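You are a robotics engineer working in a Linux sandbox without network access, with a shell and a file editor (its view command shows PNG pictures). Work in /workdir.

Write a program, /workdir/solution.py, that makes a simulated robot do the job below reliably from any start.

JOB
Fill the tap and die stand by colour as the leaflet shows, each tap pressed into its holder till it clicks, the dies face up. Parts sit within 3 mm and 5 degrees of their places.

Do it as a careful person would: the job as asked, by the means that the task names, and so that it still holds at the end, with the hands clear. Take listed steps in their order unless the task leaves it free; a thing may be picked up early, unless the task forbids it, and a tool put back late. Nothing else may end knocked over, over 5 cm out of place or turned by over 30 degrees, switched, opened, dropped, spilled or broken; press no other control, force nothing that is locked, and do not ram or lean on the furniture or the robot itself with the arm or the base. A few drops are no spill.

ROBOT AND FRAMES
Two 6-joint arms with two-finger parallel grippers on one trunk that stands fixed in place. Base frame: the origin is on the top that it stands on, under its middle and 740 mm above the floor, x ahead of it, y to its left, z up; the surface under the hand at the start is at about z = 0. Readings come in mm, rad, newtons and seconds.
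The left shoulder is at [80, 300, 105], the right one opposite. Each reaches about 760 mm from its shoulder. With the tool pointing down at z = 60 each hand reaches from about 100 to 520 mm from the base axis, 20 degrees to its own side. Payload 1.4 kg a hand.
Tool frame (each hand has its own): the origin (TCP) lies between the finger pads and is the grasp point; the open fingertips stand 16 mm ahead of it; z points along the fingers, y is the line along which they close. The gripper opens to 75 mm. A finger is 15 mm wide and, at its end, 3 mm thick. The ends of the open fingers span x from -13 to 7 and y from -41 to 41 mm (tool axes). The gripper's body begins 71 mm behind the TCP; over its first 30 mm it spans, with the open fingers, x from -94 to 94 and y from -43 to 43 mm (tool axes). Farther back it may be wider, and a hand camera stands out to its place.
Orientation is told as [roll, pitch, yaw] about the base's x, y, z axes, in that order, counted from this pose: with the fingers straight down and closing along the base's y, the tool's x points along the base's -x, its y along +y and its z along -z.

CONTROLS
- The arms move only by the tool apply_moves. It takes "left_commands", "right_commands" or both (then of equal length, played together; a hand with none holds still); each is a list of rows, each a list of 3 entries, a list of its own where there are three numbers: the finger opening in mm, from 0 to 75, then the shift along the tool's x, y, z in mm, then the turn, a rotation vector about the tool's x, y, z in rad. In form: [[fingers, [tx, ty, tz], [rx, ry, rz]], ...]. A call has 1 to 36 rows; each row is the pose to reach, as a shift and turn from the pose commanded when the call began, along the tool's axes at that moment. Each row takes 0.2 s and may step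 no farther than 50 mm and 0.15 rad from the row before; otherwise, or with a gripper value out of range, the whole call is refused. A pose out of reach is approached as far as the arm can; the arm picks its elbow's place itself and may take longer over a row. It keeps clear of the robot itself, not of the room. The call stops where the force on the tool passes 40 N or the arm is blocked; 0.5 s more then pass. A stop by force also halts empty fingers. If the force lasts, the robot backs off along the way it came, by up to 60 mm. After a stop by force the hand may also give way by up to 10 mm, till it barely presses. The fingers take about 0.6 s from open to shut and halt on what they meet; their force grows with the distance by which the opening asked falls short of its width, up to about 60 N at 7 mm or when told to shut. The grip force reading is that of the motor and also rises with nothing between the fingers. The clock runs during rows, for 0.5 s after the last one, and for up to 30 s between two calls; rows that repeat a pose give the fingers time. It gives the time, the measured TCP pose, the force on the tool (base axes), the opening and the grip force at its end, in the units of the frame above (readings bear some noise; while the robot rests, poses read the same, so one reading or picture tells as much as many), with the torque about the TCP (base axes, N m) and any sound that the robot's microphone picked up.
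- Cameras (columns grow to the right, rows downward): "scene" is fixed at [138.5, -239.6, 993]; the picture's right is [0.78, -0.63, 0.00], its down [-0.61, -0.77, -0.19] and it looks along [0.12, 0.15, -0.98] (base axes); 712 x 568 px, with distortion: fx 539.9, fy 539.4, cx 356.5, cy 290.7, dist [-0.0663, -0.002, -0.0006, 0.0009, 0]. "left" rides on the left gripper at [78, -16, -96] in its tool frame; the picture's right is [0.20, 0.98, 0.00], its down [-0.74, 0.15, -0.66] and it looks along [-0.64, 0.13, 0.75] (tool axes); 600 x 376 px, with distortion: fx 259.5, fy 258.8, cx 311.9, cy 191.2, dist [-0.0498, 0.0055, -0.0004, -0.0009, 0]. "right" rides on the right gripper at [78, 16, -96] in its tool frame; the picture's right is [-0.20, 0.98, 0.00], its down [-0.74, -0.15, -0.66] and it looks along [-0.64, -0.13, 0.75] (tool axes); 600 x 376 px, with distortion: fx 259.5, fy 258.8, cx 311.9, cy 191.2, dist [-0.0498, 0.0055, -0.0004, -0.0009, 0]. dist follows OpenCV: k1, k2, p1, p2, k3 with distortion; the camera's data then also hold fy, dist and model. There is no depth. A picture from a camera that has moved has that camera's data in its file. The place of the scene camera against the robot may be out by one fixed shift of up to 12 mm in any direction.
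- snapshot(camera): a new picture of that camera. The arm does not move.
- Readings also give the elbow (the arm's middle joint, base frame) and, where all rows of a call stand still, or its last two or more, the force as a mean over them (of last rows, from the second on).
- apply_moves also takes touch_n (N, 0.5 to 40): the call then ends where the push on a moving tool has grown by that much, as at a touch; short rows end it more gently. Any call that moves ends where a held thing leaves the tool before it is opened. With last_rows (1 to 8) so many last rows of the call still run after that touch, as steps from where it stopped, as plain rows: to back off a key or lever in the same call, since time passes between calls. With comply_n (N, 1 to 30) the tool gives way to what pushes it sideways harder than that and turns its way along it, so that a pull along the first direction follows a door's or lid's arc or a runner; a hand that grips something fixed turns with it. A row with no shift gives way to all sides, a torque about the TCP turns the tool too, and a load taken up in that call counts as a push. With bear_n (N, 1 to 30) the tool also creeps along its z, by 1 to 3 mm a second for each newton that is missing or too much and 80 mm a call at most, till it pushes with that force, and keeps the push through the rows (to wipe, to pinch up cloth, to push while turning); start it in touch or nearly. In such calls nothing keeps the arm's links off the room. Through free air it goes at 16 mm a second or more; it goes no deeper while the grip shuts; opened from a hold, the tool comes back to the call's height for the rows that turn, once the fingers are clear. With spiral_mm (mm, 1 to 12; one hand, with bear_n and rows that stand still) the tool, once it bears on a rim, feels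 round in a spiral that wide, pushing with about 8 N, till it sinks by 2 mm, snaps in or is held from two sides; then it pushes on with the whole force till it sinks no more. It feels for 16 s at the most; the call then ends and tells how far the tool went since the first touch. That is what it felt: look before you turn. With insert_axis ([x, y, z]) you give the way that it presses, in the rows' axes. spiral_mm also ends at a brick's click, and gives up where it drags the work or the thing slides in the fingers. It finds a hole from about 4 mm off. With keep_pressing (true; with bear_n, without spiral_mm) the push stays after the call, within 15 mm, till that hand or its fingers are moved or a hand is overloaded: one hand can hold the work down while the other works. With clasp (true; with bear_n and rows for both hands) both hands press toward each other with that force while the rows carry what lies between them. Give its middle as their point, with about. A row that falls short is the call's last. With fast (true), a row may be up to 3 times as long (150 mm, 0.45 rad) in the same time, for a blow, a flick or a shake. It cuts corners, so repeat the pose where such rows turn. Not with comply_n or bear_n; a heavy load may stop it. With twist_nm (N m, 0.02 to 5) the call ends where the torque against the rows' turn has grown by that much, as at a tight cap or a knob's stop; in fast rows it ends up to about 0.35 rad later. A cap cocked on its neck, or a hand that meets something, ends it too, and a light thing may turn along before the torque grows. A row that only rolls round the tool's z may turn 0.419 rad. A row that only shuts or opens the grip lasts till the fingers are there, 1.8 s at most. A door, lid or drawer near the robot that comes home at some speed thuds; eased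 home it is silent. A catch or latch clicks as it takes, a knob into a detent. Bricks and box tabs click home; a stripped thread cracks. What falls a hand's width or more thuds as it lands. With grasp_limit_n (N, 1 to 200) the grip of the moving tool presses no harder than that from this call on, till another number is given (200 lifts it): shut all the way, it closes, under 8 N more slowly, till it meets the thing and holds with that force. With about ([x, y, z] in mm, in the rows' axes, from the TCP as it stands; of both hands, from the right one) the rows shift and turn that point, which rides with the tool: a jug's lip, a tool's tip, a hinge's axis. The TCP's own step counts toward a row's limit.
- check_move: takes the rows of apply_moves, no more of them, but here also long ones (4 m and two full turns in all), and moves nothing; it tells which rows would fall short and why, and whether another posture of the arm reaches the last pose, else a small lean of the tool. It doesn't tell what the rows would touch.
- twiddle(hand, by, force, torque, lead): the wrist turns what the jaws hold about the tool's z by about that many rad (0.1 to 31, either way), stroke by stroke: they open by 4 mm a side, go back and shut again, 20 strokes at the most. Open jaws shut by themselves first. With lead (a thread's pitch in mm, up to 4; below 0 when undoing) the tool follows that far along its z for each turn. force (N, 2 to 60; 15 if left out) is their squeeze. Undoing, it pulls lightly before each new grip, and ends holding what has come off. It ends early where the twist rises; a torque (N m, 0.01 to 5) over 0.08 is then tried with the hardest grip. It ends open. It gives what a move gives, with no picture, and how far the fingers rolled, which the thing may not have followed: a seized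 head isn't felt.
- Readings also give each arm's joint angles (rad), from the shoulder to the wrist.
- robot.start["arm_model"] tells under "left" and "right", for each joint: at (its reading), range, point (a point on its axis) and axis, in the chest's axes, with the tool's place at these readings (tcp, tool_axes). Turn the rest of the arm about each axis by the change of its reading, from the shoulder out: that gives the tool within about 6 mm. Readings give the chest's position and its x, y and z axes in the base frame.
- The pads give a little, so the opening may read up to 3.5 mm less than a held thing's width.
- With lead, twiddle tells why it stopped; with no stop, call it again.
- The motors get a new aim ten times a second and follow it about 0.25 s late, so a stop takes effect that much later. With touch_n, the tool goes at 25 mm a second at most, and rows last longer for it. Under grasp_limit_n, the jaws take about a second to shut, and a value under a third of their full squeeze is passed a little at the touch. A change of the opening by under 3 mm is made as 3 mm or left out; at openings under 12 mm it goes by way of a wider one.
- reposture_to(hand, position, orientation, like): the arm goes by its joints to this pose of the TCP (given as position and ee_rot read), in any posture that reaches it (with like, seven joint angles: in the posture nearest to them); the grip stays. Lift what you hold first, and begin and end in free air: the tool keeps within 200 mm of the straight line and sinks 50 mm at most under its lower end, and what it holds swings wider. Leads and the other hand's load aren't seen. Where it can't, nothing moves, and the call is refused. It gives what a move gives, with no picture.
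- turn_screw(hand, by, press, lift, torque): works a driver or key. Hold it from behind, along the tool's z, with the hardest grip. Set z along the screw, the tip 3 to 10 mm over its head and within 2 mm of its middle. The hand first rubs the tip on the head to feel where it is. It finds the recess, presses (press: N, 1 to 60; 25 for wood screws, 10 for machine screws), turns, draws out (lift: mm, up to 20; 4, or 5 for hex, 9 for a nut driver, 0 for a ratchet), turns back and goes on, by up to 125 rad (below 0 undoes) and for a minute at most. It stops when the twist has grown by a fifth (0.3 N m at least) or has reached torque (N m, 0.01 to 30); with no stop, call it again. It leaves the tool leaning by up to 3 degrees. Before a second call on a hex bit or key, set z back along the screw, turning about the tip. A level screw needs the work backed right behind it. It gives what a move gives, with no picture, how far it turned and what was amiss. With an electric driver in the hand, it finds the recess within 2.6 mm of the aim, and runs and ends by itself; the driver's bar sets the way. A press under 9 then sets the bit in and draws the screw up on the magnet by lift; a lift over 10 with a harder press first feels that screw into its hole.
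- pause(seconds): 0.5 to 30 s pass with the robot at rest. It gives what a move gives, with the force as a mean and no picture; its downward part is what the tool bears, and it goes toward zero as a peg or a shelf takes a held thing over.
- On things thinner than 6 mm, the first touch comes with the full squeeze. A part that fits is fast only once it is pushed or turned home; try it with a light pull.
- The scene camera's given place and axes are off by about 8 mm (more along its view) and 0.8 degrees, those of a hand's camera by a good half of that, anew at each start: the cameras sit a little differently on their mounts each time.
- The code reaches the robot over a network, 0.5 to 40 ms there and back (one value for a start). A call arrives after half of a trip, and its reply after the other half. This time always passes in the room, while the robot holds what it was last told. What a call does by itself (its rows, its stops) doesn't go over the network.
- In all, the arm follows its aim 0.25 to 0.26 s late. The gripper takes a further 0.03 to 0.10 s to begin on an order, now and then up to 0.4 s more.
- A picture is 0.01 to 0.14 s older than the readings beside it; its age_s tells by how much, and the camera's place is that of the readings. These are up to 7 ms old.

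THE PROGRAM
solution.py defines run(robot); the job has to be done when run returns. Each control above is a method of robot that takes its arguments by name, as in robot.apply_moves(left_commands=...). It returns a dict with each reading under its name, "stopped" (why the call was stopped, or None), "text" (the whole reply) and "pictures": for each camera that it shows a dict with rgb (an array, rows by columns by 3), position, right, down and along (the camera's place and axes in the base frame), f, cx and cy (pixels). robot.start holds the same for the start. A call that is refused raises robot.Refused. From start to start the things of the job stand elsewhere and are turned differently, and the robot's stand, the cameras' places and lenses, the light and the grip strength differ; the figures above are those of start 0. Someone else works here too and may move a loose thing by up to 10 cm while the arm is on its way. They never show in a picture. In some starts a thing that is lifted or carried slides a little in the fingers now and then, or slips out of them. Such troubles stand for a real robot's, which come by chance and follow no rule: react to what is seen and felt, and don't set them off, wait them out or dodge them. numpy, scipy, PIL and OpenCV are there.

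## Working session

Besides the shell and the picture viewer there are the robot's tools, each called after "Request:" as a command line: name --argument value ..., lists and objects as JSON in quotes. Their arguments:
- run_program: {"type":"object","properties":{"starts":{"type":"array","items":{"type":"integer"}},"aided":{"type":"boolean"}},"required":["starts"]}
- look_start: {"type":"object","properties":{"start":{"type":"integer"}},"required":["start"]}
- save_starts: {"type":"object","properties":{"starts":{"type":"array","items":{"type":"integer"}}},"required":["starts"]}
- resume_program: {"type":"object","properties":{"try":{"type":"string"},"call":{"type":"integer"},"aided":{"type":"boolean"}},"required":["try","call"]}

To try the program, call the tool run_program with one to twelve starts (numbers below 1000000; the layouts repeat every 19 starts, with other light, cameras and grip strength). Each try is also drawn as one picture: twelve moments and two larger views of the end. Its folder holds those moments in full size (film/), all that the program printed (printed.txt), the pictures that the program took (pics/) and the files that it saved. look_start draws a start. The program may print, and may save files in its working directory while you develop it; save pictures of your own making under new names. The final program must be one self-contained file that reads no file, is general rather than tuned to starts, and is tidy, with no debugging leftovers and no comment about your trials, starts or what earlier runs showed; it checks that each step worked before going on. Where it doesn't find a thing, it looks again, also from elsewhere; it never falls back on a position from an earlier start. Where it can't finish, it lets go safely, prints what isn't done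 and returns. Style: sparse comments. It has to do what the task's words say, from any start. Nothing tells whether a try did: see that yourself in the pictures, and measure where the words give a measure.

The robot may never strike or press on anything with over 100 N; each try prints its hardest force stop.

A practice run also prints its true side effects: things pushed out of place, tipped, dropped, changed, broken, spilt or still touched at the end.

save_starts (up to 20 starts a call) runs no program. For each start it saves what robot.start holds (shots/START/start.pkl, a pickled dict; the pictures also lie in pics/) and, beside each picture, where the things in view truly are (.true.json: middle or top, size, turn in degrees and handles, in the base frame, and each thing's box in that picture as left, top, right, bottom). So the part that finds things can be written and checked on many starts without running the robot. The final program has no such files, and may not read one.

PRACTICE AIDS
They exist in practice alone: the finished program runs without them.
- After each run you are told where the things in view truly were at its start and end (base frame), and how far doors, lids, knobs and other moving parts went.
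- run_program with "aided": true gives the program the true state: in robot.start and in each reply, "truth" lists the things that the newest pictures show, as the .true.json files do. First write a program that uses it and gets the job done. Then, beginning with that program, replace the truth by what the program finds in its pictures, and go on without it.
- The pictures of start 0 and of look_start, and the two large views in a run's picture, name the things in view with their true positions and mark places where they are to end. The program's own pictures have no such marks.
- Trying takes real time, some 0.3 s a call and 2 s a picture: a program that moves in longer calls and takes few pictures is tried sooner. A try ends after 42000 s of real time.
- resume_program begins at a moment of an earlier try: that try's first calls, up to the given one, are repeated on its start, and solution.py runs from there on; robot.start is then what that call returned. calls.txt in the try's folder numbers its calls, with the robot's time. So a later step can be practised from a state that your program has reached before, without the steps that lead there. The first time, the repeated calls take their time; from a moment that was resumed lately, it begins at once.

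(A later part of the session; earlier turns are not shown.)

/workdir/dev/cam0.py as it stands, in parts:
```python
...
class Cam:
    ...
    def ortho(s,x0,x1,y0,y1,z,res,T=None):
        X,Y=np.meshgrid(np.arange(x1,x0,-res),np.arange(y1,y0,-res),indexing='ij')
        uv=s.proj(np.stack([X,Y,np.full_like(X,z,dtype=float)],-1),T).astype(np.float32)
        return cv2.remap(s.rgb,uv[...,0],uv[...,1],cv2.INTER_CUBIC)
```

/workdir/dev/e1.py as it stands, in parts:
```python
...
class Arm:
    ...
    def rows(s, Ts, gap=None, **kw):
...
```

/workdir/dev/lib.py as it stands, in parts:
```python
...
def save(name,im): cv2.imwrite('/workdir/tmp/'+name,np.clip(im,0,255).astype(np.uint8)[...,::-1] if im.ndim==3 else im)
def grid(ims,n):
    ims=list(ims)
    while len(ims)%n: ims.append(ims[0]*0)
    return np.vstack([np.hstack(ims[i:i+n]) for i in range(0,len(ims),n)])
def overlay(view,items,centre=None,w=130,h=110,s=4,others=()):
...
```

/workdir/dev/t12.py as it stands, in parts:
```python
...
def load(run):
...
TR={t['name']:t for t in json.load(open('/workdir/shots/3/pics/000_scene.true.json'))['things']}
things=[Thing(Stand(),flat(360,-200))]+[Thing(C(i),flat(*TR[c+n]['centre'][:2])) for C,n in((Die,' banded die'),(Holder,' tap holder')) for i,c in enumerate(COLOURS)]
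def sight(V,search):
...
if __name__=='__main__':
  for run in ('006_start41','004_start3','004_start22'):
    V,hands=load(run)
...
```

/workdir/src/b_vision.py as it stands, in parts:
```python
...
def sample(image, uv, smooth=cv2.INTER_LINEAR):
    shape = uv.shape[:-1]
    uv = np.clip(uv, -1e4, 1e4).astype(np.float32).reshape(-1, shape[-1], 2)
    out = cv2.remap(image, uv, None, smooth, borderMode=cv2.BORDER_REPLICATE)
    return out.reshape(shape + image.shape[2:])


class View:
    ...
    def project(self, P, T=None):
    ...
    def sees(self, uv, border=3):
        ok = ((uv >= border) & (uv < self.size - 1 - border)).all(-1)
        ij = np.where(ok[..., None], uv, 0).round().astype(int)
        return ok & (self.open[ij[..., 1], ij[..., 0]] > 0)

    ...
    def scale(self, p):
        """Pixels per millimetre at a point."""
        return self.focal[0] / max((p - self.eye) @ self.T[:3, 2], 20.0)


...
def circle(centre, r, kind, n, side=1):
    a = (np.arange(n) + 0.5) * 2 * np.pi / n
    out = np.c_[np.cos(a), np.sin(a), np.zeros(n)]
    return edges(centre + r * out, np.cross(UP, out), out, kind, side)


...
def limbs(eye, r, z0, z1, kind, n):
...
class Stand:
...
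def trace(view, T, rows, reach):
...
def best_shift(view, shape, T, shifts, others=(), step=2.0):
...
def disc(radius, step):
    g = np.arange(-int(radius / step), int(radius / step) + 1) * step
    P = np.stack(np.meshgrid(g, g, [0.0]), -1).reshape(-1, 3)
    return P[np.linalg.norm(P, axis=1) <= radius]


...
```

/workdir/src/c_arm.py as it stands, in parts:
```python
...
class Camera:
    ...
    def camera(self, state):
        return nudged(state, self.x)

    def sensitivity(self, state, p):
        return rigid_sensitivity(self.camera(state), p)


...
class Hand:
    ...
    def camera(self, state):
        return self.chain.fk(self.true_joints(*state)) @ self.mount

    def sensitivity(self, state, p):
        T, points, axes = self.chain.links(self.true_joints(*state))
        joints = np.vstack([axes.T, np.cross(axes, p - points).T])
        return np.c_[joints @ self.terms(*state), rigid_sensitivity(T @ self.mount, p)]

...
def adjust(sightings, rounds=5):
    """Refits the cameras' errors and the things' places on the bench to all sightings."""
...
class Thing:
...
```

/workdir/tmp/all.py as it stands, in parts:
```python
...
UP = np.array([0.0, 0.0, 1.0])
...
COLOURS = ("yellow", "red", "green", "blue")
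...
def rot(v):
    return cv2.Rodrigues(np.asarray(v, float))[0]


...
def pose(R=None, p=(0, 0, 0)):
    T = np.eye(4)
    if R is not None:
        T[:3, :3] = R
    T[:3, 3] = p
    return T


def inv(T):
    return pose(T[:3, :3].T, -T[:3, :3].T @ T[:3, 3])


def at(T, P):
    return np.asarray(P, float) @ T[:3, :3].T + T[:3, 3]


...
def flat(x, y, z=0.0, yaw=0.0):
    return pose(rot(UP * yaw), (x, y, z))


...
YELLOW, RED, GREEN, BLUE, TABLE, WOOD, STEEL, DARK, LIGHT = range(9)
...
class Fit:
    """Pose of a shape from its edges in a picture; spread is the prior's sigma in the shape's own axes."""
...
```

View /workdir/start0/pics/000_scene.png

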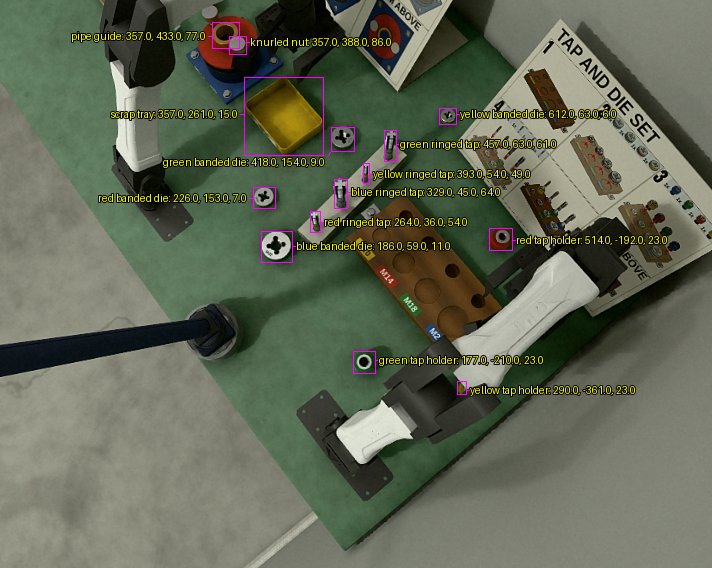

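View /workdir/tmp/a.png

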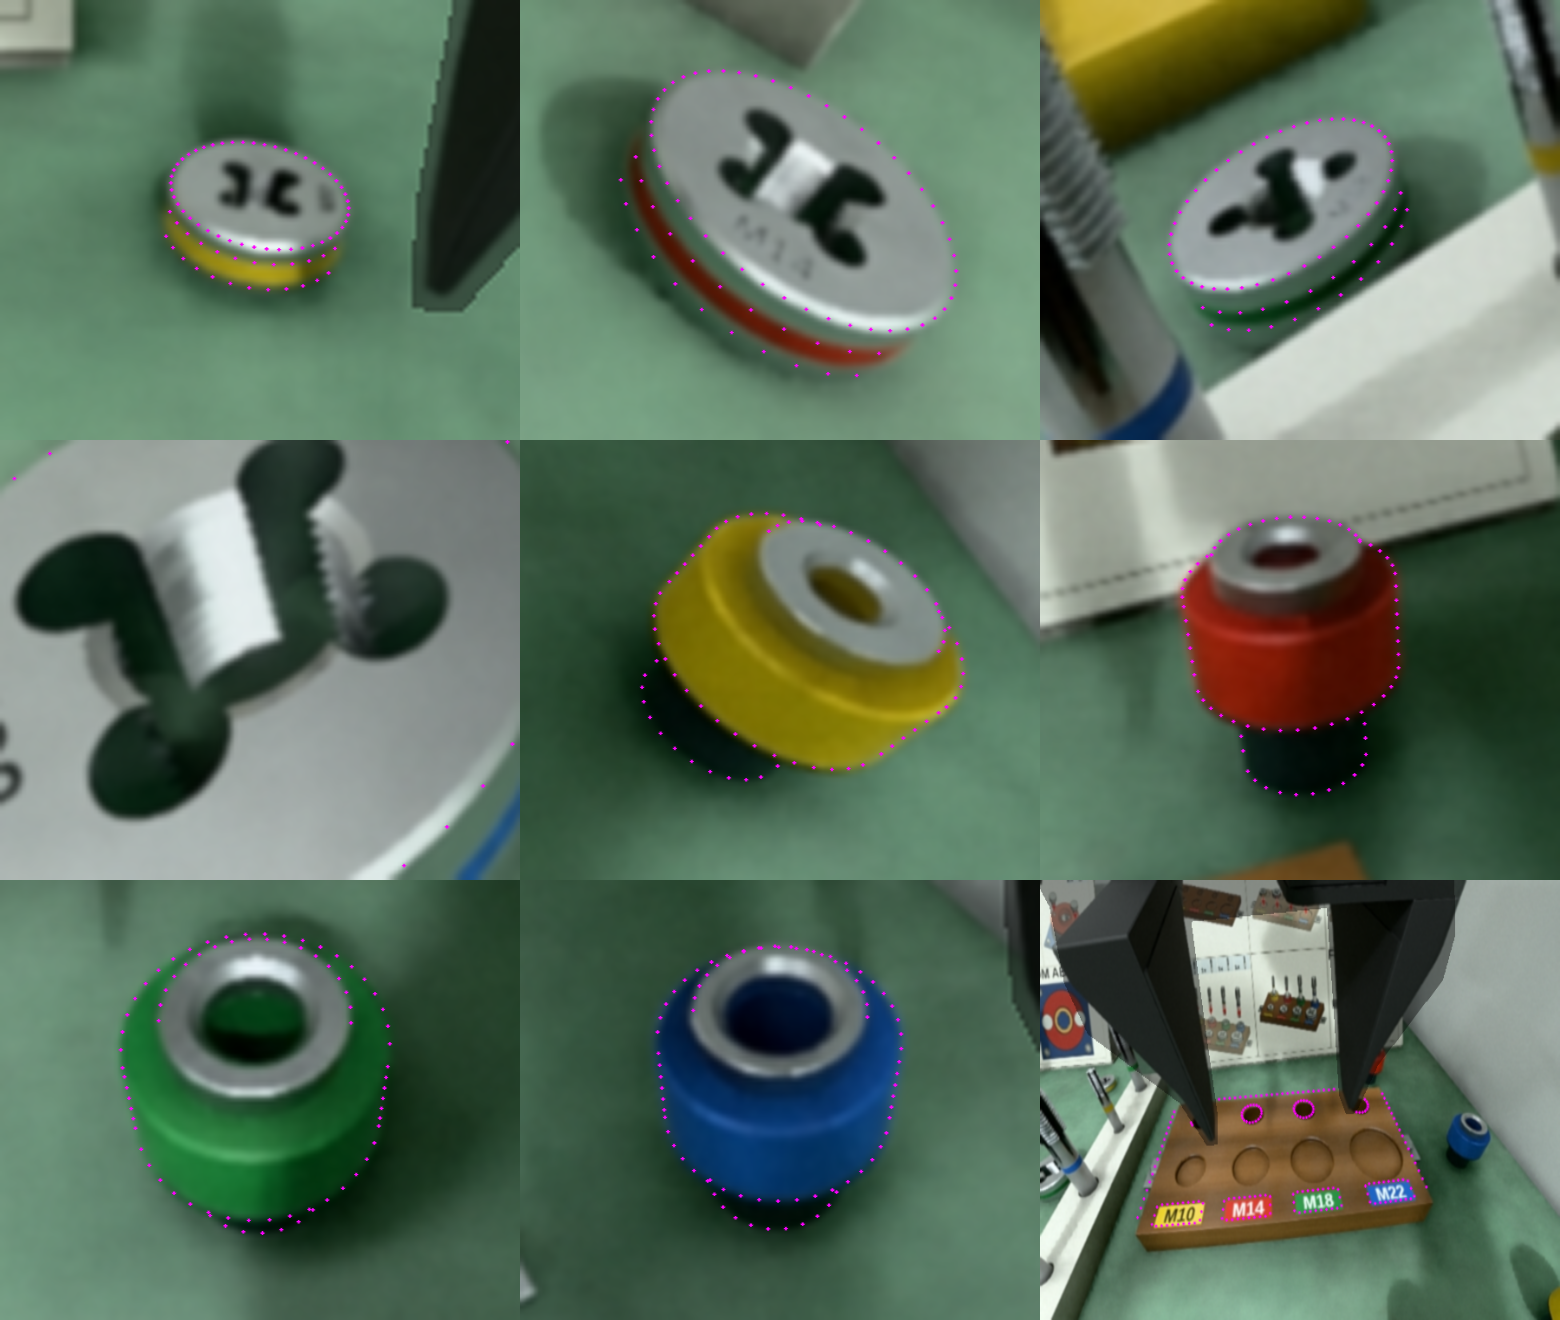

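```bash
cd /workdir && cat dev/e1.py dev/e2.py; ls runs/006_start41 runs/006_start41/pics | head -80; python3 -c "
import json
for t in json.load(open('shots/3/pics/000_scene.true.json'))['things']: print(t)"
```

```text
LOG=[]
class Arm:
    def __init__(s, robot, side):
        s.robot, s.side = robot, side
        s.k = Kin(robot.start['arm_model'][side], np.array([0,0,105.]))
        s.r = robot.start
        s.C = read_pose(robot.start, side); s.gap=75
    def rows(s, Ts, gap=None, **kw):
        if gap is not None: s.gap=gap
        for i in range(0,len(Ts),36):
            rows=[]
            for T in Ts[i:i+36]:
                D=inv(s.C)@T
                rows.append([s.gap, D[:3,3].tolist(), logv(D[:3,:3]).tolist()])
            s.r=s.robot.apply_moves(**{s.side+'_commands':rows},**kw)
            s.C=Ts[i:i+36][-1]
            if s.r['stopped'] or 'out of reach' in s.r['text']: print(s.r['text'])
        LOG.append(dict(kind='move',side=s.side,C=s.C,r={k:v for k,v in s.r.items() if k not in('pictures','truth')}))
    def go(s,T,gap=None,step=25,hold=1):
        d=T[:3,3]-s.C[:3,3]; w=logv(T[:3,:3]@s.C[:3,:3].T)
        n=max(1,int(np.ceil(max(np.linalg.norm(d)/step,np.linalg.norm(w)/0.12))))
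        s.rows([pose(rotv(w*i/n)@s.C[:3,:3],s.C[:3,3]+d*i/n) for i in range(1,n+1)]+[T]*hold,gap)
    def snap(s,cam=None):
        r=s.robot.snapshot(camera=cam or s.side)
        LOG.append(dict(kind='pic',side=cam or s.side,C=s.C,pic=r['pictures'][cam or s.side],truth=r.get('truth'),r={k:v for k,v in s.r.items() if k not in('pictures','truth')}))
def run(robot):
    rng=np.random.default_rng(1)
    a=Arm(robot,'right')
    a.snap()
    for g in (60,45,30,15,0):
        a.go(a.C,gap=g,hold=5); a.snap()
    a.go(a.C,gap=75,hold=3)
    n=0
    while n<45:
        p=np.array([rng.uniform(200,420),rng.uniform(-330,-120),rng.uniform(100,190)])
        az=np.arctan2(p[1]+300,p[0]-60)
        T=pose(tool_rot(az+rng.uniform(-1.0,1.0),rng.uniform(-0.1,0.5)),p)
        q,ok=a.k.ik(T)
        if not ok or q[3]>1.45: continue
        if any(not a.k.ik(pose(rotv(logv(T[:3,:3]@a.C[:3,:3].T)*f)@a.C[:3,:3],a.C[:3,3]*(1-f)+p*f))[1] for f in (.25,.5,.75)): continue
        cam=T@np.array([78,16,-96,1]); 
        if cam[1]<-400 or cam[1]>-70: continue
        a.go(T); a.snap(); n+=1
    pickle.dump(LOG,open('log.pkl','wb'))
def run(robot):
  try:
    np.set_printoptions(precision=1,suppress=True,linewidth=160)
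    a=Arm(robot,'right'); b=Arm(robot,'left')
    for p in [(300,-280,150,0,5),(280,-200,150,10,10),(330,-150,160,0,15),(330,-130,160,-40,10),(360,-280,130,50,5),(250,-250,110,20,20),(330,-220,90,0,0),(380,-200,100,70,0),(380,-200,100,-30,0)]:
        a.go(P(*p),fine=3); a.snap(tag='stand')
    for g in (55,35,15,75): a.grip(g); a.snap(tag='gap')
    a.go(P(300,-300,120,0,5))
    for p in [(330,-400,75,-20,0),(310,-390,70,-25,30),(430,-340,75,-5,20),(440,-340,70,-5,35),(300,-300,120,0,5),(200,-290,80,0,0),(200,-390,80,-40,0),(190,-370,70,-50,30),(200,-250,130,20,10),
              (250,-60,145,60,10),(300,-60,145,70,20),(370,-50,145,70,25),(430,-50,145,60,30),(300,-100,120,60,10),(330,-70,90,80,25),(400,-70,90,70,25),(330,-110,110,60,10),(230,-120,110,60,10),(235,-50,70,70,20),(200,-150,100,40,10)]:
        a.go(P(*p)); a.snap(tag='part')
    a.grip(0)
    for tilt in (0,25):
        a.go(P(220,-150,40,40,tilt),fine=2); a.snap(tag='press')
        a.go(P(220,-150,28,40,tilt))
        C=a.chain.fk(a.q+a.lag)
        for i in range(1,16):
            a.send([a.chain.ik(shifted(C,-UP*2.5*i))]*3)
            print(tilt,a.T[:3,3],a.lag*1000,a.r.get('right_mean force'),a.r['right_wrist_torque'])
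            if i%5==0: a.snap(tag='press')
            if a.r['right_force'][2]>22: break
        a.go(P(220,-150,60,40,tilt))
    a.grip(75)
    a.go(P(260,-120,170,60,20))
    for p in [(300,280,150,0,5),(200,190,60,-40,0),(190,200,50,-40,25),(230,90,60,-50,0),(220,100,50,-50,25),(240,150,130,-40,10),(350,110,70,-40,10),(330,110,70,-60,25),(350,170,120,-30,10),(480,120,50,-25,25),(350,170,120,-30,10),(250,120,170,-70,25),(200,80,170,-60,45)]:
        b.go(P(*p)); b.snap(tag='left')
    for g in (55,35,15,75): b.grip(g); b.snap(tag='gap')
    b.go(P(250,250,150,-10,10))
    for p in [(260,-120,170,0,20),(260,-120,170,90,20),(260,-120,170,130,0)]:
        a.go(P(*p)); a.snap('scene',tag='hand')
    b.go(P(230,130,150,-90,40))
    for p in [(230,-100,150,90,10),(230,-100,150,0,10),(230,-100,150,-30,10)]:
        a.go(P(*p)); b.snap(tag='hand'); LOG[-1]['other']=a.q
  finally:
    pickle.dump(LOG,open('log.pkl','wb'))
runs/006_start41:
calls.txt
film
film.png
log.pkl
pics
printed.txt
solution.py

runs/006_start41/pics:
000_left.json
000_left.png
000_right.json
000_right.png
000_scene.json
000_scene.png
005_right.json
005_right.png
011_right.json
011_right.png
017_right.json
017_right.png
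023_right.json
023_right.png
029_right.json
029_right.png
035_right.json
035_right.png
041_right.json
041_right.png
047_right.json
047_right.png
053_right.json
053_right.png
055_right.json
055_right.png
058_right.json
058_right.png
060_right.json
060_right.png
062_right.json
062_right.png
066_right.json
066_right.png
068_right.json
068_right.png
071_right.json
071_right.png
073_right.json
073_right.png
075_right.json
075_right.png
078_right.json
078_right.png
080_right.json
080_right.png
083_right.json
083_right.png
085_right.json
085_right.png
088_right.json
088_right.png
090_right.json
090_right.png
092_right.json
092_right.png
095_right.json
095_right.png
097_right.json
097_right.png
099_right.json
099_right.png
102_right.json
102_right.png
104_right.json
104_right.png
106_right.json
106_right.png
109_right.json
109_right.png
{'name': 'yellow tap holder', 'centre': [211.0, -413.0, 23.0], 'size': [38.0, 38.0, 46.0], 'yaw': -51.0, 'tilt': 0, 'foot_top_z': [0.0, 46.0], 'box': [421, 222, 427, 242]}
{'name': 'yellow banded die', 'centre': [512.0, 96.0, 6.0], 'size': [30.0, 30.0, 11.0], 'yaw': -19.0, 'tilt': 0, 'foot_top_z': [0.0, 11.0], 'box': [144, 302, 159, 317]}
{'name': 'red tap holder', 'centre': [483.0, -348.0, 23.0], 'size': [38.0, 38.0, 46.0], 'yaw': 45.0, 'tilt': 0, 'foot_top_z': [0.0, 46.0], 'box': [308, 181, 322, 204]}
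{'name': 'red banded die', 'centre': [242.0, 71.0, 7.0], 'size': [38.0, 38.0, 14.0], 'yaw': 180.0, 'tilt': 0, 'foot_top_z': [0.0, 14.0], 'box': [248, 364, 270, 385]}
{'name': 'green tap holder', 'centre': [202.0, -289.0, 23.0], 'size': [38.0, 38.0, 46.0], 'yaw': 158.0, 'tilt': 0, 'foot_top_z': [0.0, 46.0], 'box': [389, 254, 408, 277]}
{'name': 'green banded die', 'centre': [366.0, 77.0, 9.0], 'size': [45.0, 45.0, 18.0], 'yaw': 39.0, 'tilt': 0, 'foot_top_z': [0.0, 18.0], 'box': [197, 328, 222, 353]}
{'name': 'blue tap holder', 'centre': [349.0, -415.0, 23.0], 'size': [38.0, 38.0, 46.0], 'yaw': -140.0, 'tilt': 0, 'foot_top_z': [0.0, 46.0], 'box': [370, 191, 388, 214]}
{'name': 'blue banded die', 'centre': [212.0, 182.0, 11.0], 'size': [55.0, 55.0, 22.0], 'yaw': -172.0, 'tilt': 0, 'foot_top_z': [0.0, 22.0], 'box': [209, 406, 243, 441]}
{'name': 'yellow ringed tap', 'centre': [402.0, 6.0, 49.0], 'size': [10.0, 10.0, 88.0], 'yaw': -90.0, 'tilt': 0, 'foot_top_z': [5.0, 93.0], 'box': [215, 278, 225, 306]}
{'name': 'red ringed tap', 'centre': [272.0, 6.0, 54.0], 'size': [14.0, 14.0, 98.0], 'yaw': -90.0, 'tilt': 0, 'foot_top_z': [5.0, 103.0], 'box': [264, 308, 274, 340]}
{'name': 'green ringed tap', 'centre': [467.0, 6.0, 61.0], 'size': [17.0, 17.0, 112.0], 'yaw': -90.0, 'tilt': 0, 'foot_top_z': [5.0, 117.0], 'box': [188, 252, 203, 291]}
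{'name': 'blue ringed tap', 'centre': [337.0, 6.0, 64.0], 'size': [21.0, 21.0, 118.0], 'yaw': -90.0, 'tilt': 0, 'foot_top_z': [5.0, 123.0], 'box': [234, 281, 250, 324]}
{'name': 'knurled nut', 'centre': [357.0, 338.0, 86.0], 'size': [29.0, 29.0, 40.0], 'yaw': -90.0, 'tilt': 0, 'foot_top_z': [66.0, 106.0], 'box': [75, 399, 97, 425]}
{'name': 'chaser', 'centre': [381.0, 359.0, 45.0], 'size': [36.0, 14.0, 30.0], 'yaw': -45.0, 'tilt': 0, 'foot_top_z': [30.0, 60.0], 'box': [67, 430, 75, 438]}
{'name': 'pipe guide', 'centre': [357.0, 383.0, 77.0], 'size': [50.0, 50.0, 28.0], 'yaw': -90.0, 'tilt': 0, 'foot_top_z': [63.0, 91.0], 'box': [48, 418, 82, 449]}
{'name': 'die head cover', 'centre': [357.0, 383.0, 71.0], 'size': [115.0, 116.0, 21.0], 'yaw': -90.0, 'tilt': 0, 'foot_top_z': [60.0, 81.0], 'box': [34, 408, 107, 474]}
```

```bash
cd /workdir/dev && cat > t13.py <<'E'
from t12 import *
V,hands=load('006_start41')
for search in (25,10,0):
    S=sight(V,search); adjust(S)
for v in V: v.T=v.source.camera(v.state)
ims=[]
for c in COLOURS:
    t=TR[c+' ringed tap']; p=np.array(t['centre'])
    vs=[v for v in V if v.sees(v.project(p+UP*30)) and v.sees(v.project(p-UP*35))]
    vs.sort(key=lambda v:-v.scale(p))
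    for v in vs[:3]:
        im=overlay(v,[],p+UP*10,w=150,h=200,s=2.6 and 3); ims.append(im); print(c,v.scale(p),V.index(v))
save('a.png',grid(ims,4))
E
python3 t13.py
```

```text
left 0.6460760429319881 [ 0.83 -1.04 -3.59 -2.33  2.39  5.67]
right 0.9137931034482759 [ 3.29 -1.4   0.18 -4.37 -6.65 10.74]
yellow 1.492347137282758 25
yellow 1.3361717309321248 28
yellow 1.2010571465376458 24
red 1.95745955665114 44
red 1.9290307812085683 28
red 1.6513912042858974 24
green 1.7729393817158707 47
green 1.2495850914713076 25
green 1.1908656422187445 28
blue 1.621056679648553 2
blue 1.431382853392362 24
blue 1.3816662592268292 27
```

View /workdir/tmp/a.png

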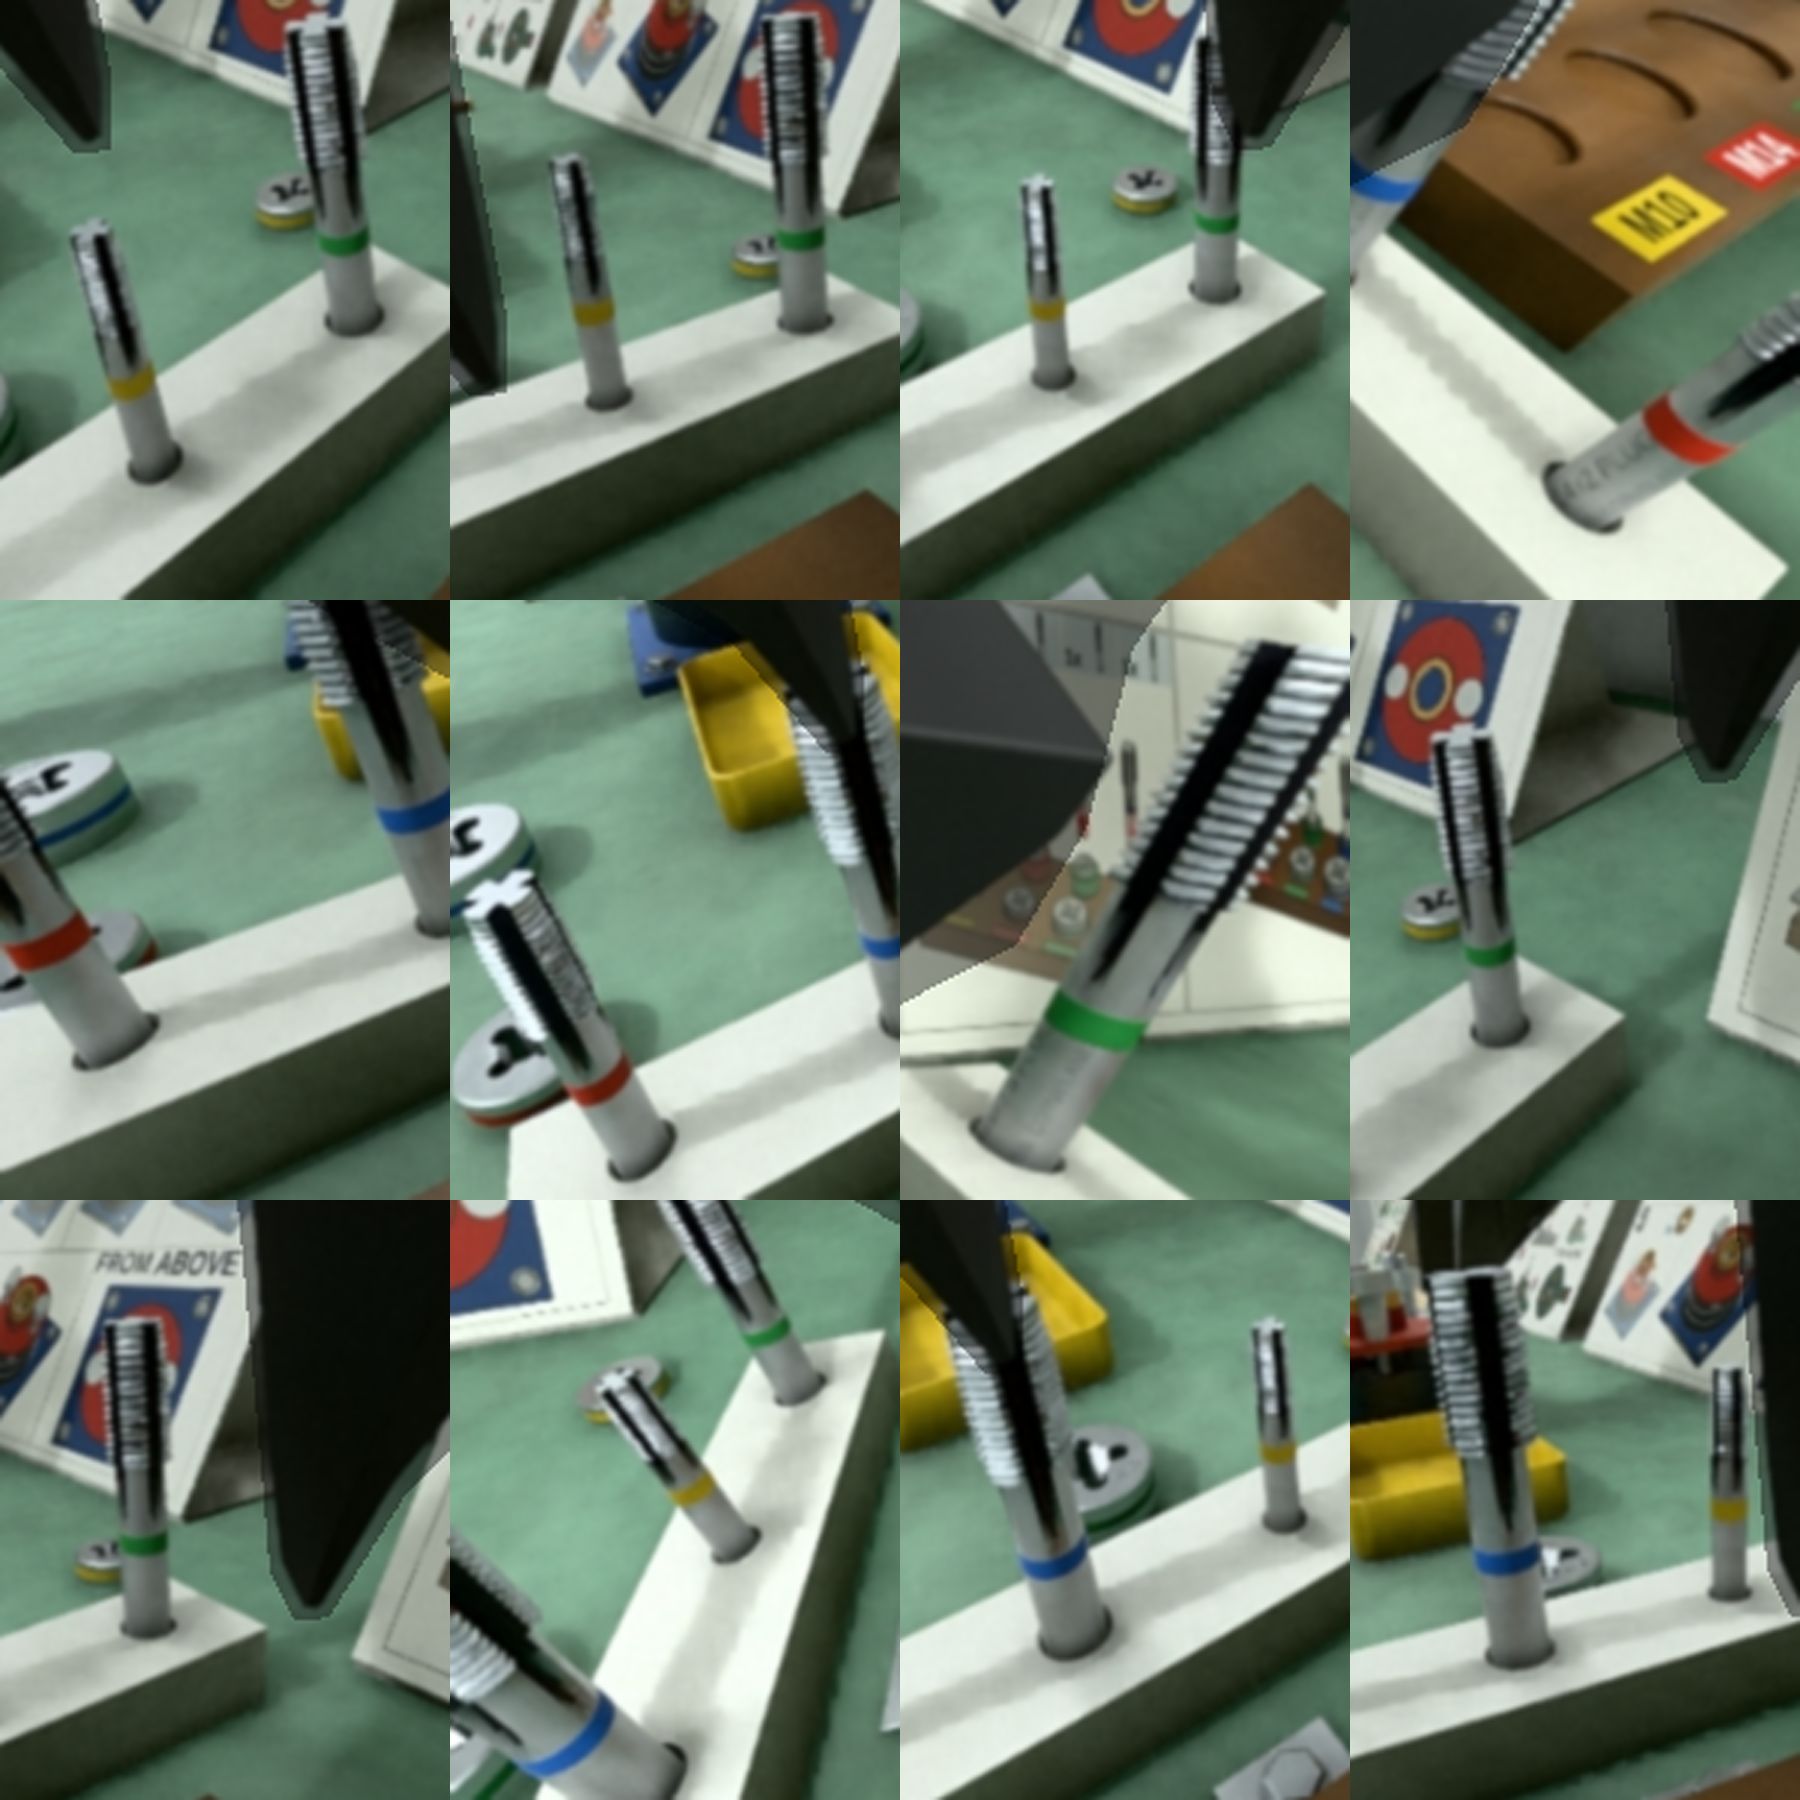

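```bash
cd /workdir/dev && cat > shapefit.py <<'E'
from t12 import *
import t12
class Tap(Turned):
    kind='tap'
    def __init__(s,c):
        s.colour,s.name=c,COLOURS[c]+' tap'; s.height=(88,98,112,118)[c]; s.radius=(5,7,8.5,10.5)[c]
        s.k=np.array([(4,5.6,7,8)[c],44,49.,(4,5.6,7,8)[c]])
    def outline(s,eye):
        r,z0,z1,rs=s.k
        lo,hi=circle(UP*z0,r,s.colour,24),circle(UP*z1,r,s.colour,24)
        lo[:,6:9],hi[:,6:9]=-UP,UP
        f=((eye[:2]/np.hypot(*eye[:2]))@lo[:,:2].T)/r>.35
        sh=limbs(eye,rs,26,42,LIGHT,6)
        if len(sh): sh[:,10]=-1
        return np.vstack([lo[f],hi[f],limbs(eye,r,z0+.5,z1-.5,s.colour,4),sh])
class St(Stand):
    def __init__(s): s.k=np.r_[Stand.k,30.]
    height=property(lambda s:s.k[-1])
things[0].shape=St()
runs=[]
for run in ('006_start41','004_start3','004_start22'):
    V,hands=load(run)
    for search in (25,10,0):
        S=sight(V,search); adjust(S)
    runs.append((V,hands,[t.T.copy() for t in things]))
    for t,T in zip(things,runs[0][2]): t.T=T.copy()
taps=[Thing(Tap(i),flat(*TR[c+' ringed tap']['centre'][:2],5)) for i,c in enumerate(COLOURS)]
allt=things+taps
truth={id(t):np.array(TR[t.shape.name.replace(' die',' banded die').replace(' holder',' tap holder') if t.shape.kind!='tap' else t.shape.name.replace(' tap',' ringed tap')]['centre'][:2]) for t in allt[1:]}
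for t in things[6:9]: t.shape.k=things[5].shape.k
n=0; span={}
def add(key,m):
    global n
    if key not in span: span[key]=slice(n,n+m); n+=m
for V,hands,_ in runs:
    for h in hands.values(): add(id(h),19)
for t in allt: add(id(t),3); add(id(t.shape.k),len(t.shape.k))
k0={id(t.shape.k):t.shape.k.copy() for t in allt}
F=np.diag(np.array([.004]*3+[.5]*3)**2)
for it in range(9):
    H=np.eye(n)*1e-6; g=np.zeros(n); cnt={}; rms=[]; keep=[]
    for ri,(V,hands,_) in enumerate(runs):
        for h in hands.values():
            i=span[id(h)]; H[i,i]+=h.info; g[i]+=h.info@(h.x-h.mean)
        for v in V:
            v.T=v.source.camera(v.state)
            for t in allt:
                st=t is things[0]
                if not st and (v.scale(t.T[:3,3])<1. or (t.shape.kind=='tap' and it<3)): continue
                T=best_shift(v,t.shape,t.T,disc(8 if it<5 else 3,1.)) if not st else best_shift(v,t.shape,t.T,disc(10,1.5))
                f=Fit(v,t.shape,T,[.03]*3+[6]*3 if st else [.004]*3+[4]*3,reaches=(4,3,2))
                if f.support<(.55 if st or t.shape.kind!='tap' else .4) or f.count<(70 if st else 12): continue
                eye=at(inv(f.T),v.eye); rows=t.shape.outline(eye); ok=v.sees(v.project(at(f.T,rows[:,:3])))
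                q,nn,w=trace(v,f.T,rows,3); P=rows[:,:3]
                ef=((v.project(at(f.T,P))-q)*nn).sum(1); w=w*ok/(1+(ef/.7)**2)/(.35**2*max(ok.sum()/25,1))
                p=v.project(at(t.T,P)); e=((p-q)*nn).sum(1)
                Ap=np.array([((v.project(at(t.T,P+1e-4*m))-p)*nn).sum(1) for m in [np.cross(a,P) for a in np.eye(3)]+list(np.eye(3))]).T*1e4
                A=np.zeros((len(P),n)); back=np.kron(np.eye(2),t.T[:3,:3].T)
                A[:,span[id(v.source)]]=-Ap@back@v.source.sensitivity(v.state,t.T[:3,3])
                A[:,span[id(t)]]=Ap@back[:,[3,4,2]]
                k=t.shape.k
                for j in range(len(k)):
                    k[j]+=1e-4; r2=t.shape.outline(eye); k[j]-=1e-4
                    if len(r2)==len(rows): A[:,span[id(k)].start+j]=((v.project(at(t.T,r2[:,:3]))-p)*nn).sum(1)*1e4
                WA=Ap*w[:,None]; W=np.diag(w)-WA@np.linalg.solve(np.linalg.inv(F)+Ap.T@WA,WA.T)
                chi=e@W@e; rms.append(chi); W/=1+chi/(40 if it>3 else 400)
                H+=A.T@W@A; g+=A.T@W@e; cnt[t.shape.name]=cnt.get(t.shape.name,0)+1; keep.append((v,t,f))
    for t in allt:
        i=span[id(t)]
        if id(t) in truth: H[i,i]+=np.diag([1/.35**2]*2+[1e6]); g[i][:2]+=(t.T[:2,3]-truth[id(t)])/.35**2
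        i=span[id(t.shape.k)]; s=np.full(len(t.shape.k),3.)
        if t is things[0]: s[2:4]=.001
        H[i,i]+=np.diag(1/s**2); g[i]+=(t.shape.k-k0[id(t.shape.k)])/s**2
    d=-np.linalg.solve(H,g); sd=np.sqrt(np.diag(np.linalg.inv(H)))
    for V,hands,_ in runs:
        for h in hands.values(): h.x=h.x+d[span[id(h)]]
    done=set()
    for t in allt:
        dx,dy,yw=d[span[id(t)]]; t.T=pose(rot(UP*yw*(t is things[0]))@t.T[:3,:3],t.T[:3,3]+(dx,dy,0))
        if id(t.shape.k) not in done: t.shape.k+=d[span[id(t.shape.k)]]; done.add(id(t.shape.k))
    print(it,np.percentile(rms,[50,90]),list(cnt.values()))
for t in allt: print(t.shape.name,cnt.get(t.shape.name),t.T[:2,3],truth.get(id(t)),'\n  ',t.shape.k,'\n  ',sd[span[id(t.shape.k)]])
for V,hands,_ in runs:
    for h in hands.values(): print(h.x[:13]*1e3,h.x[13:]*[1e3,1e3,1e3,1,1,1])
print(things[0].T)
# ortho of the stand top
Hh=things[0].shape.height; gx,gy=np.meshgrid(np.arange(80,-80,-.2),np.arange(150,-150,-.2),indexing='ij'); P=np.stack([gx,gy,gx*0+Hh],-1)
acc=np.zeros(gx.shape+(3,)); ws=np.zeros(gx.shape)
for v,t,f in keep:
    if t is things[0] and v in runs[1][0]:
        W=at(f.T,P); uv=v.project(W); d=W-v.eye; dist=np.linalg.norm(d,axis=-1); w=v.sees(uv)*(-d[...,2]/dist)**2/dist**4
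        acc+=sample(v.rgb,uv,cv2.INTER_CUBIC)*w[...,None]; ws+=w
im=acc/np.maximum(ws,1e-30)[...,None]; np.save('/workdir/tmp/ortho.npy',im); save('a.png',im*1.3)
ims=[]
for t in allt[1:]:
    ss=sorted([s for s in keep if s[1] is t],key=lambda s:-s[2].count*s[0].scale(t.T[:3,3]))
    if ss: v,_,f=ss[0]; ims.append(overlay(v,[(t.shape,f.T)],f.T[:3,3]+UP*t.shape.height/2,w=120,h=110,s=3))
save('b.png',grid(ims,4))
E
time python3 shapefit.py
```

```text
left 0.6460760429319881 [ 0.83 -1.04 -3.59 -2.33  2.39  5.67]
right 0.9137931034482759 [ 3.29 -1.4   0.18 -4.37 -6.65 10.74]
right 0.8879310344827587 [11.53  6.19 -6.    4.66 -3.77  1.71]
right 0.8793103448275862 [-13.1   12.54   2.08   4.14  -0.96  -3.45]
0 [ 64.13 505.52] [84, 26, 30, 9, 29, 16, 21, 4, 1]
1 [20.13 45.31] [136, 33, 31, 21, 52, 27, 11, 4, 1]
2 [17.29 32.39] [136, 34, 30, 21, 51, 27, 11, 5, 1]
3 [18.74 86.28] [136, 34, 16, 7, 30, 4, 21, 51, 26, 27, 11, 4, 1]
4 [16.53 32.26] [136, 34, 16, 7, 26, 4, 21, 51, 30, 27, 11, 4, 1]
5 [16.83 34.54] [136, 34, 16, 7, 28, 4, 21, 51, 30, 27, 11, 5, 1]
6 [16.68 34.82] [136, 34, 16, 7, 27, 4, 21, 51, 30, 27, 11, 5, 1]
7 [16.74 32.  ] [136, 34, 16, 7, 26, 4, 21, 51, 30, 26, 11, 4, 1]
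8 [16.72 34.58] [136, 34, 16, 7, 29, 4, 21, 51, 30, 27, 11, 4, 1]
stand 136 [ 363.1  -201.71] None 
   [  69.04  140.13    0.      0.    102.09   36.95  -30.03 -102.12   42.44   12.84  -57.15    8.21   22.2    24.48] 
   [0.06 0.1  0.   0.   0.08 0.06 0.06 0.08 0.05 0.02 0.06 0.02 0.03 0.35]
yellow die 1 [512.18  96.39] [512.  96.] 
   [-0.33  0.02 -0.54 -0.74  1.69  0.5   2.18  0.63] 
   [1.52 0.67 0.76 1.76 1.56 3.   0.41 1.35]
red die 27 [240.04  70.71] [242.  71.] 
   [-1.53  0.41 -0.04  1.73 -0.52  0.5   1.86  0.1 ] 
   [0.36 0.06 0.07 0.38 0.36 3.   0.06 0.15]
green die 11 [366.02  78.51] [366.  77.] 
   [ 0.27  0.17 -0.48 -0.26  1.54  0.5   1.93  0.7 ] 
   [0.48 0.13 0.12 0.52 0.47 3.   0.07 0.23]
blue die 4 [210.38 180.9 ] [212. 182.] 
   [ 2.51 -0.82 -0.7  -1.24  4.67  0.5   2.07  2.25] 
   [1.02 0.23 0.26 2.6  1.16 3.   0.37 1.52]
yellow holder 34 [ 209.97 -413.47] [ 211. -413.] 
   [18.91 36.71 19.64 12.98 43.61 12.2  -1.08 19.06] 
   [0.02 0.35 0.33 0.04 0.39 0.03 0.34 0.03]
red holder 21 [ 482.68 -348.46] [ 483. -348.] 
   [18.91 36.71 19.64 12.98 43.61 12.2  -1.08 19.06] 
   [0.02 0.35 0.33 0.04 0.39 0.03 0.34 0.03]
green holder 29 [ 200.95 -289.84] [ 202. -289.] 
   [18.91 36.71 19.64 12.98 43.61 12.2  -1.08 19.06] 
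   [0.02 0.35 0.33 0.04 0.39 0.03 0.34 0.03]
blue holder 51 [ 348.34 -415.41] [ 349. -415.] 
   [18.91 36.71 19.64 12.98 43.61 12.2  -1.08 19.06] 
   [0.02 0.35 0.33 0.04 0.39 0.03 0.34 0.03]
yellow tap 7 [401.45   6.28] [402.   6.] 
   [ 5.   46.93 52.66  4.86] 
   [0.06 0.48 0.47 0.04]
red tap 30 [270.27   5.56] [272.   6.] 
   [ 5.65 47.1  52.69  5.46] 
   [0.03 0.35 0.35 0.02]
green tap 4 [467.16   6.5 ] [467.   6.] 
   [ 7.18 48.01 53.69  6.93] 
   [0.1  0.54 0.54 0.06]
blue tap 16 [336.23   6.96] [337.   6.] 
   [ 8.16 48.52 54.13  7.89] 
   [0.05 0.39 0.38 0.03]
[-53.67  33.06 -35.82  83.34 -18.98   9.06   0.    -4.31   6.62   6.49 -12.8   -0.05   4.25] [-0.11 -5.95 -3.01 -1.67  2.31  5.59]
[  7.79 -20.27  18.15 -15.57  24.96  49.9    0.     0.94  -0.12  10.59  16.67   0.02   1.76] [ 3.95 -2.39  0.06 -4.25 -6.57 10.67]
[0. 0. 0. 0. 0. 0. 0. 0. 0. 0. 0. 0. 0.] [0. 0. 0. 0. 0. 0.]
[  6.96 -21.42  14.44 -13.56  22.69  50.07   0.     1.26   1.48  12.72   6.98   0.35   2.32] [12.16  3.45 -5.9   5.02 -3.68  1.71]
[0. 0. 0. 0. 0. 0. 0. 0. 0. 0. 0. 0. 0.] [0. 0. 0. 0. 0. 0.]
[  7.68 -19.17  15.63 -13.33  23.12  51.18   0.     1.31   5.     9.63  17.07   1.16   2.49] [-14.4   12.1    2.05   4.21  -1.09  -3.47]
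[[   1.     -0.      0.    363.1 ]
 [   0.      1.      0.   -201.71]
 [   0.      0.      1.      0.  ]
 [   0.      0.      0.      1.  ]]
real	2m17.303s
user	3m36.141s
sys	0m2.337s
```

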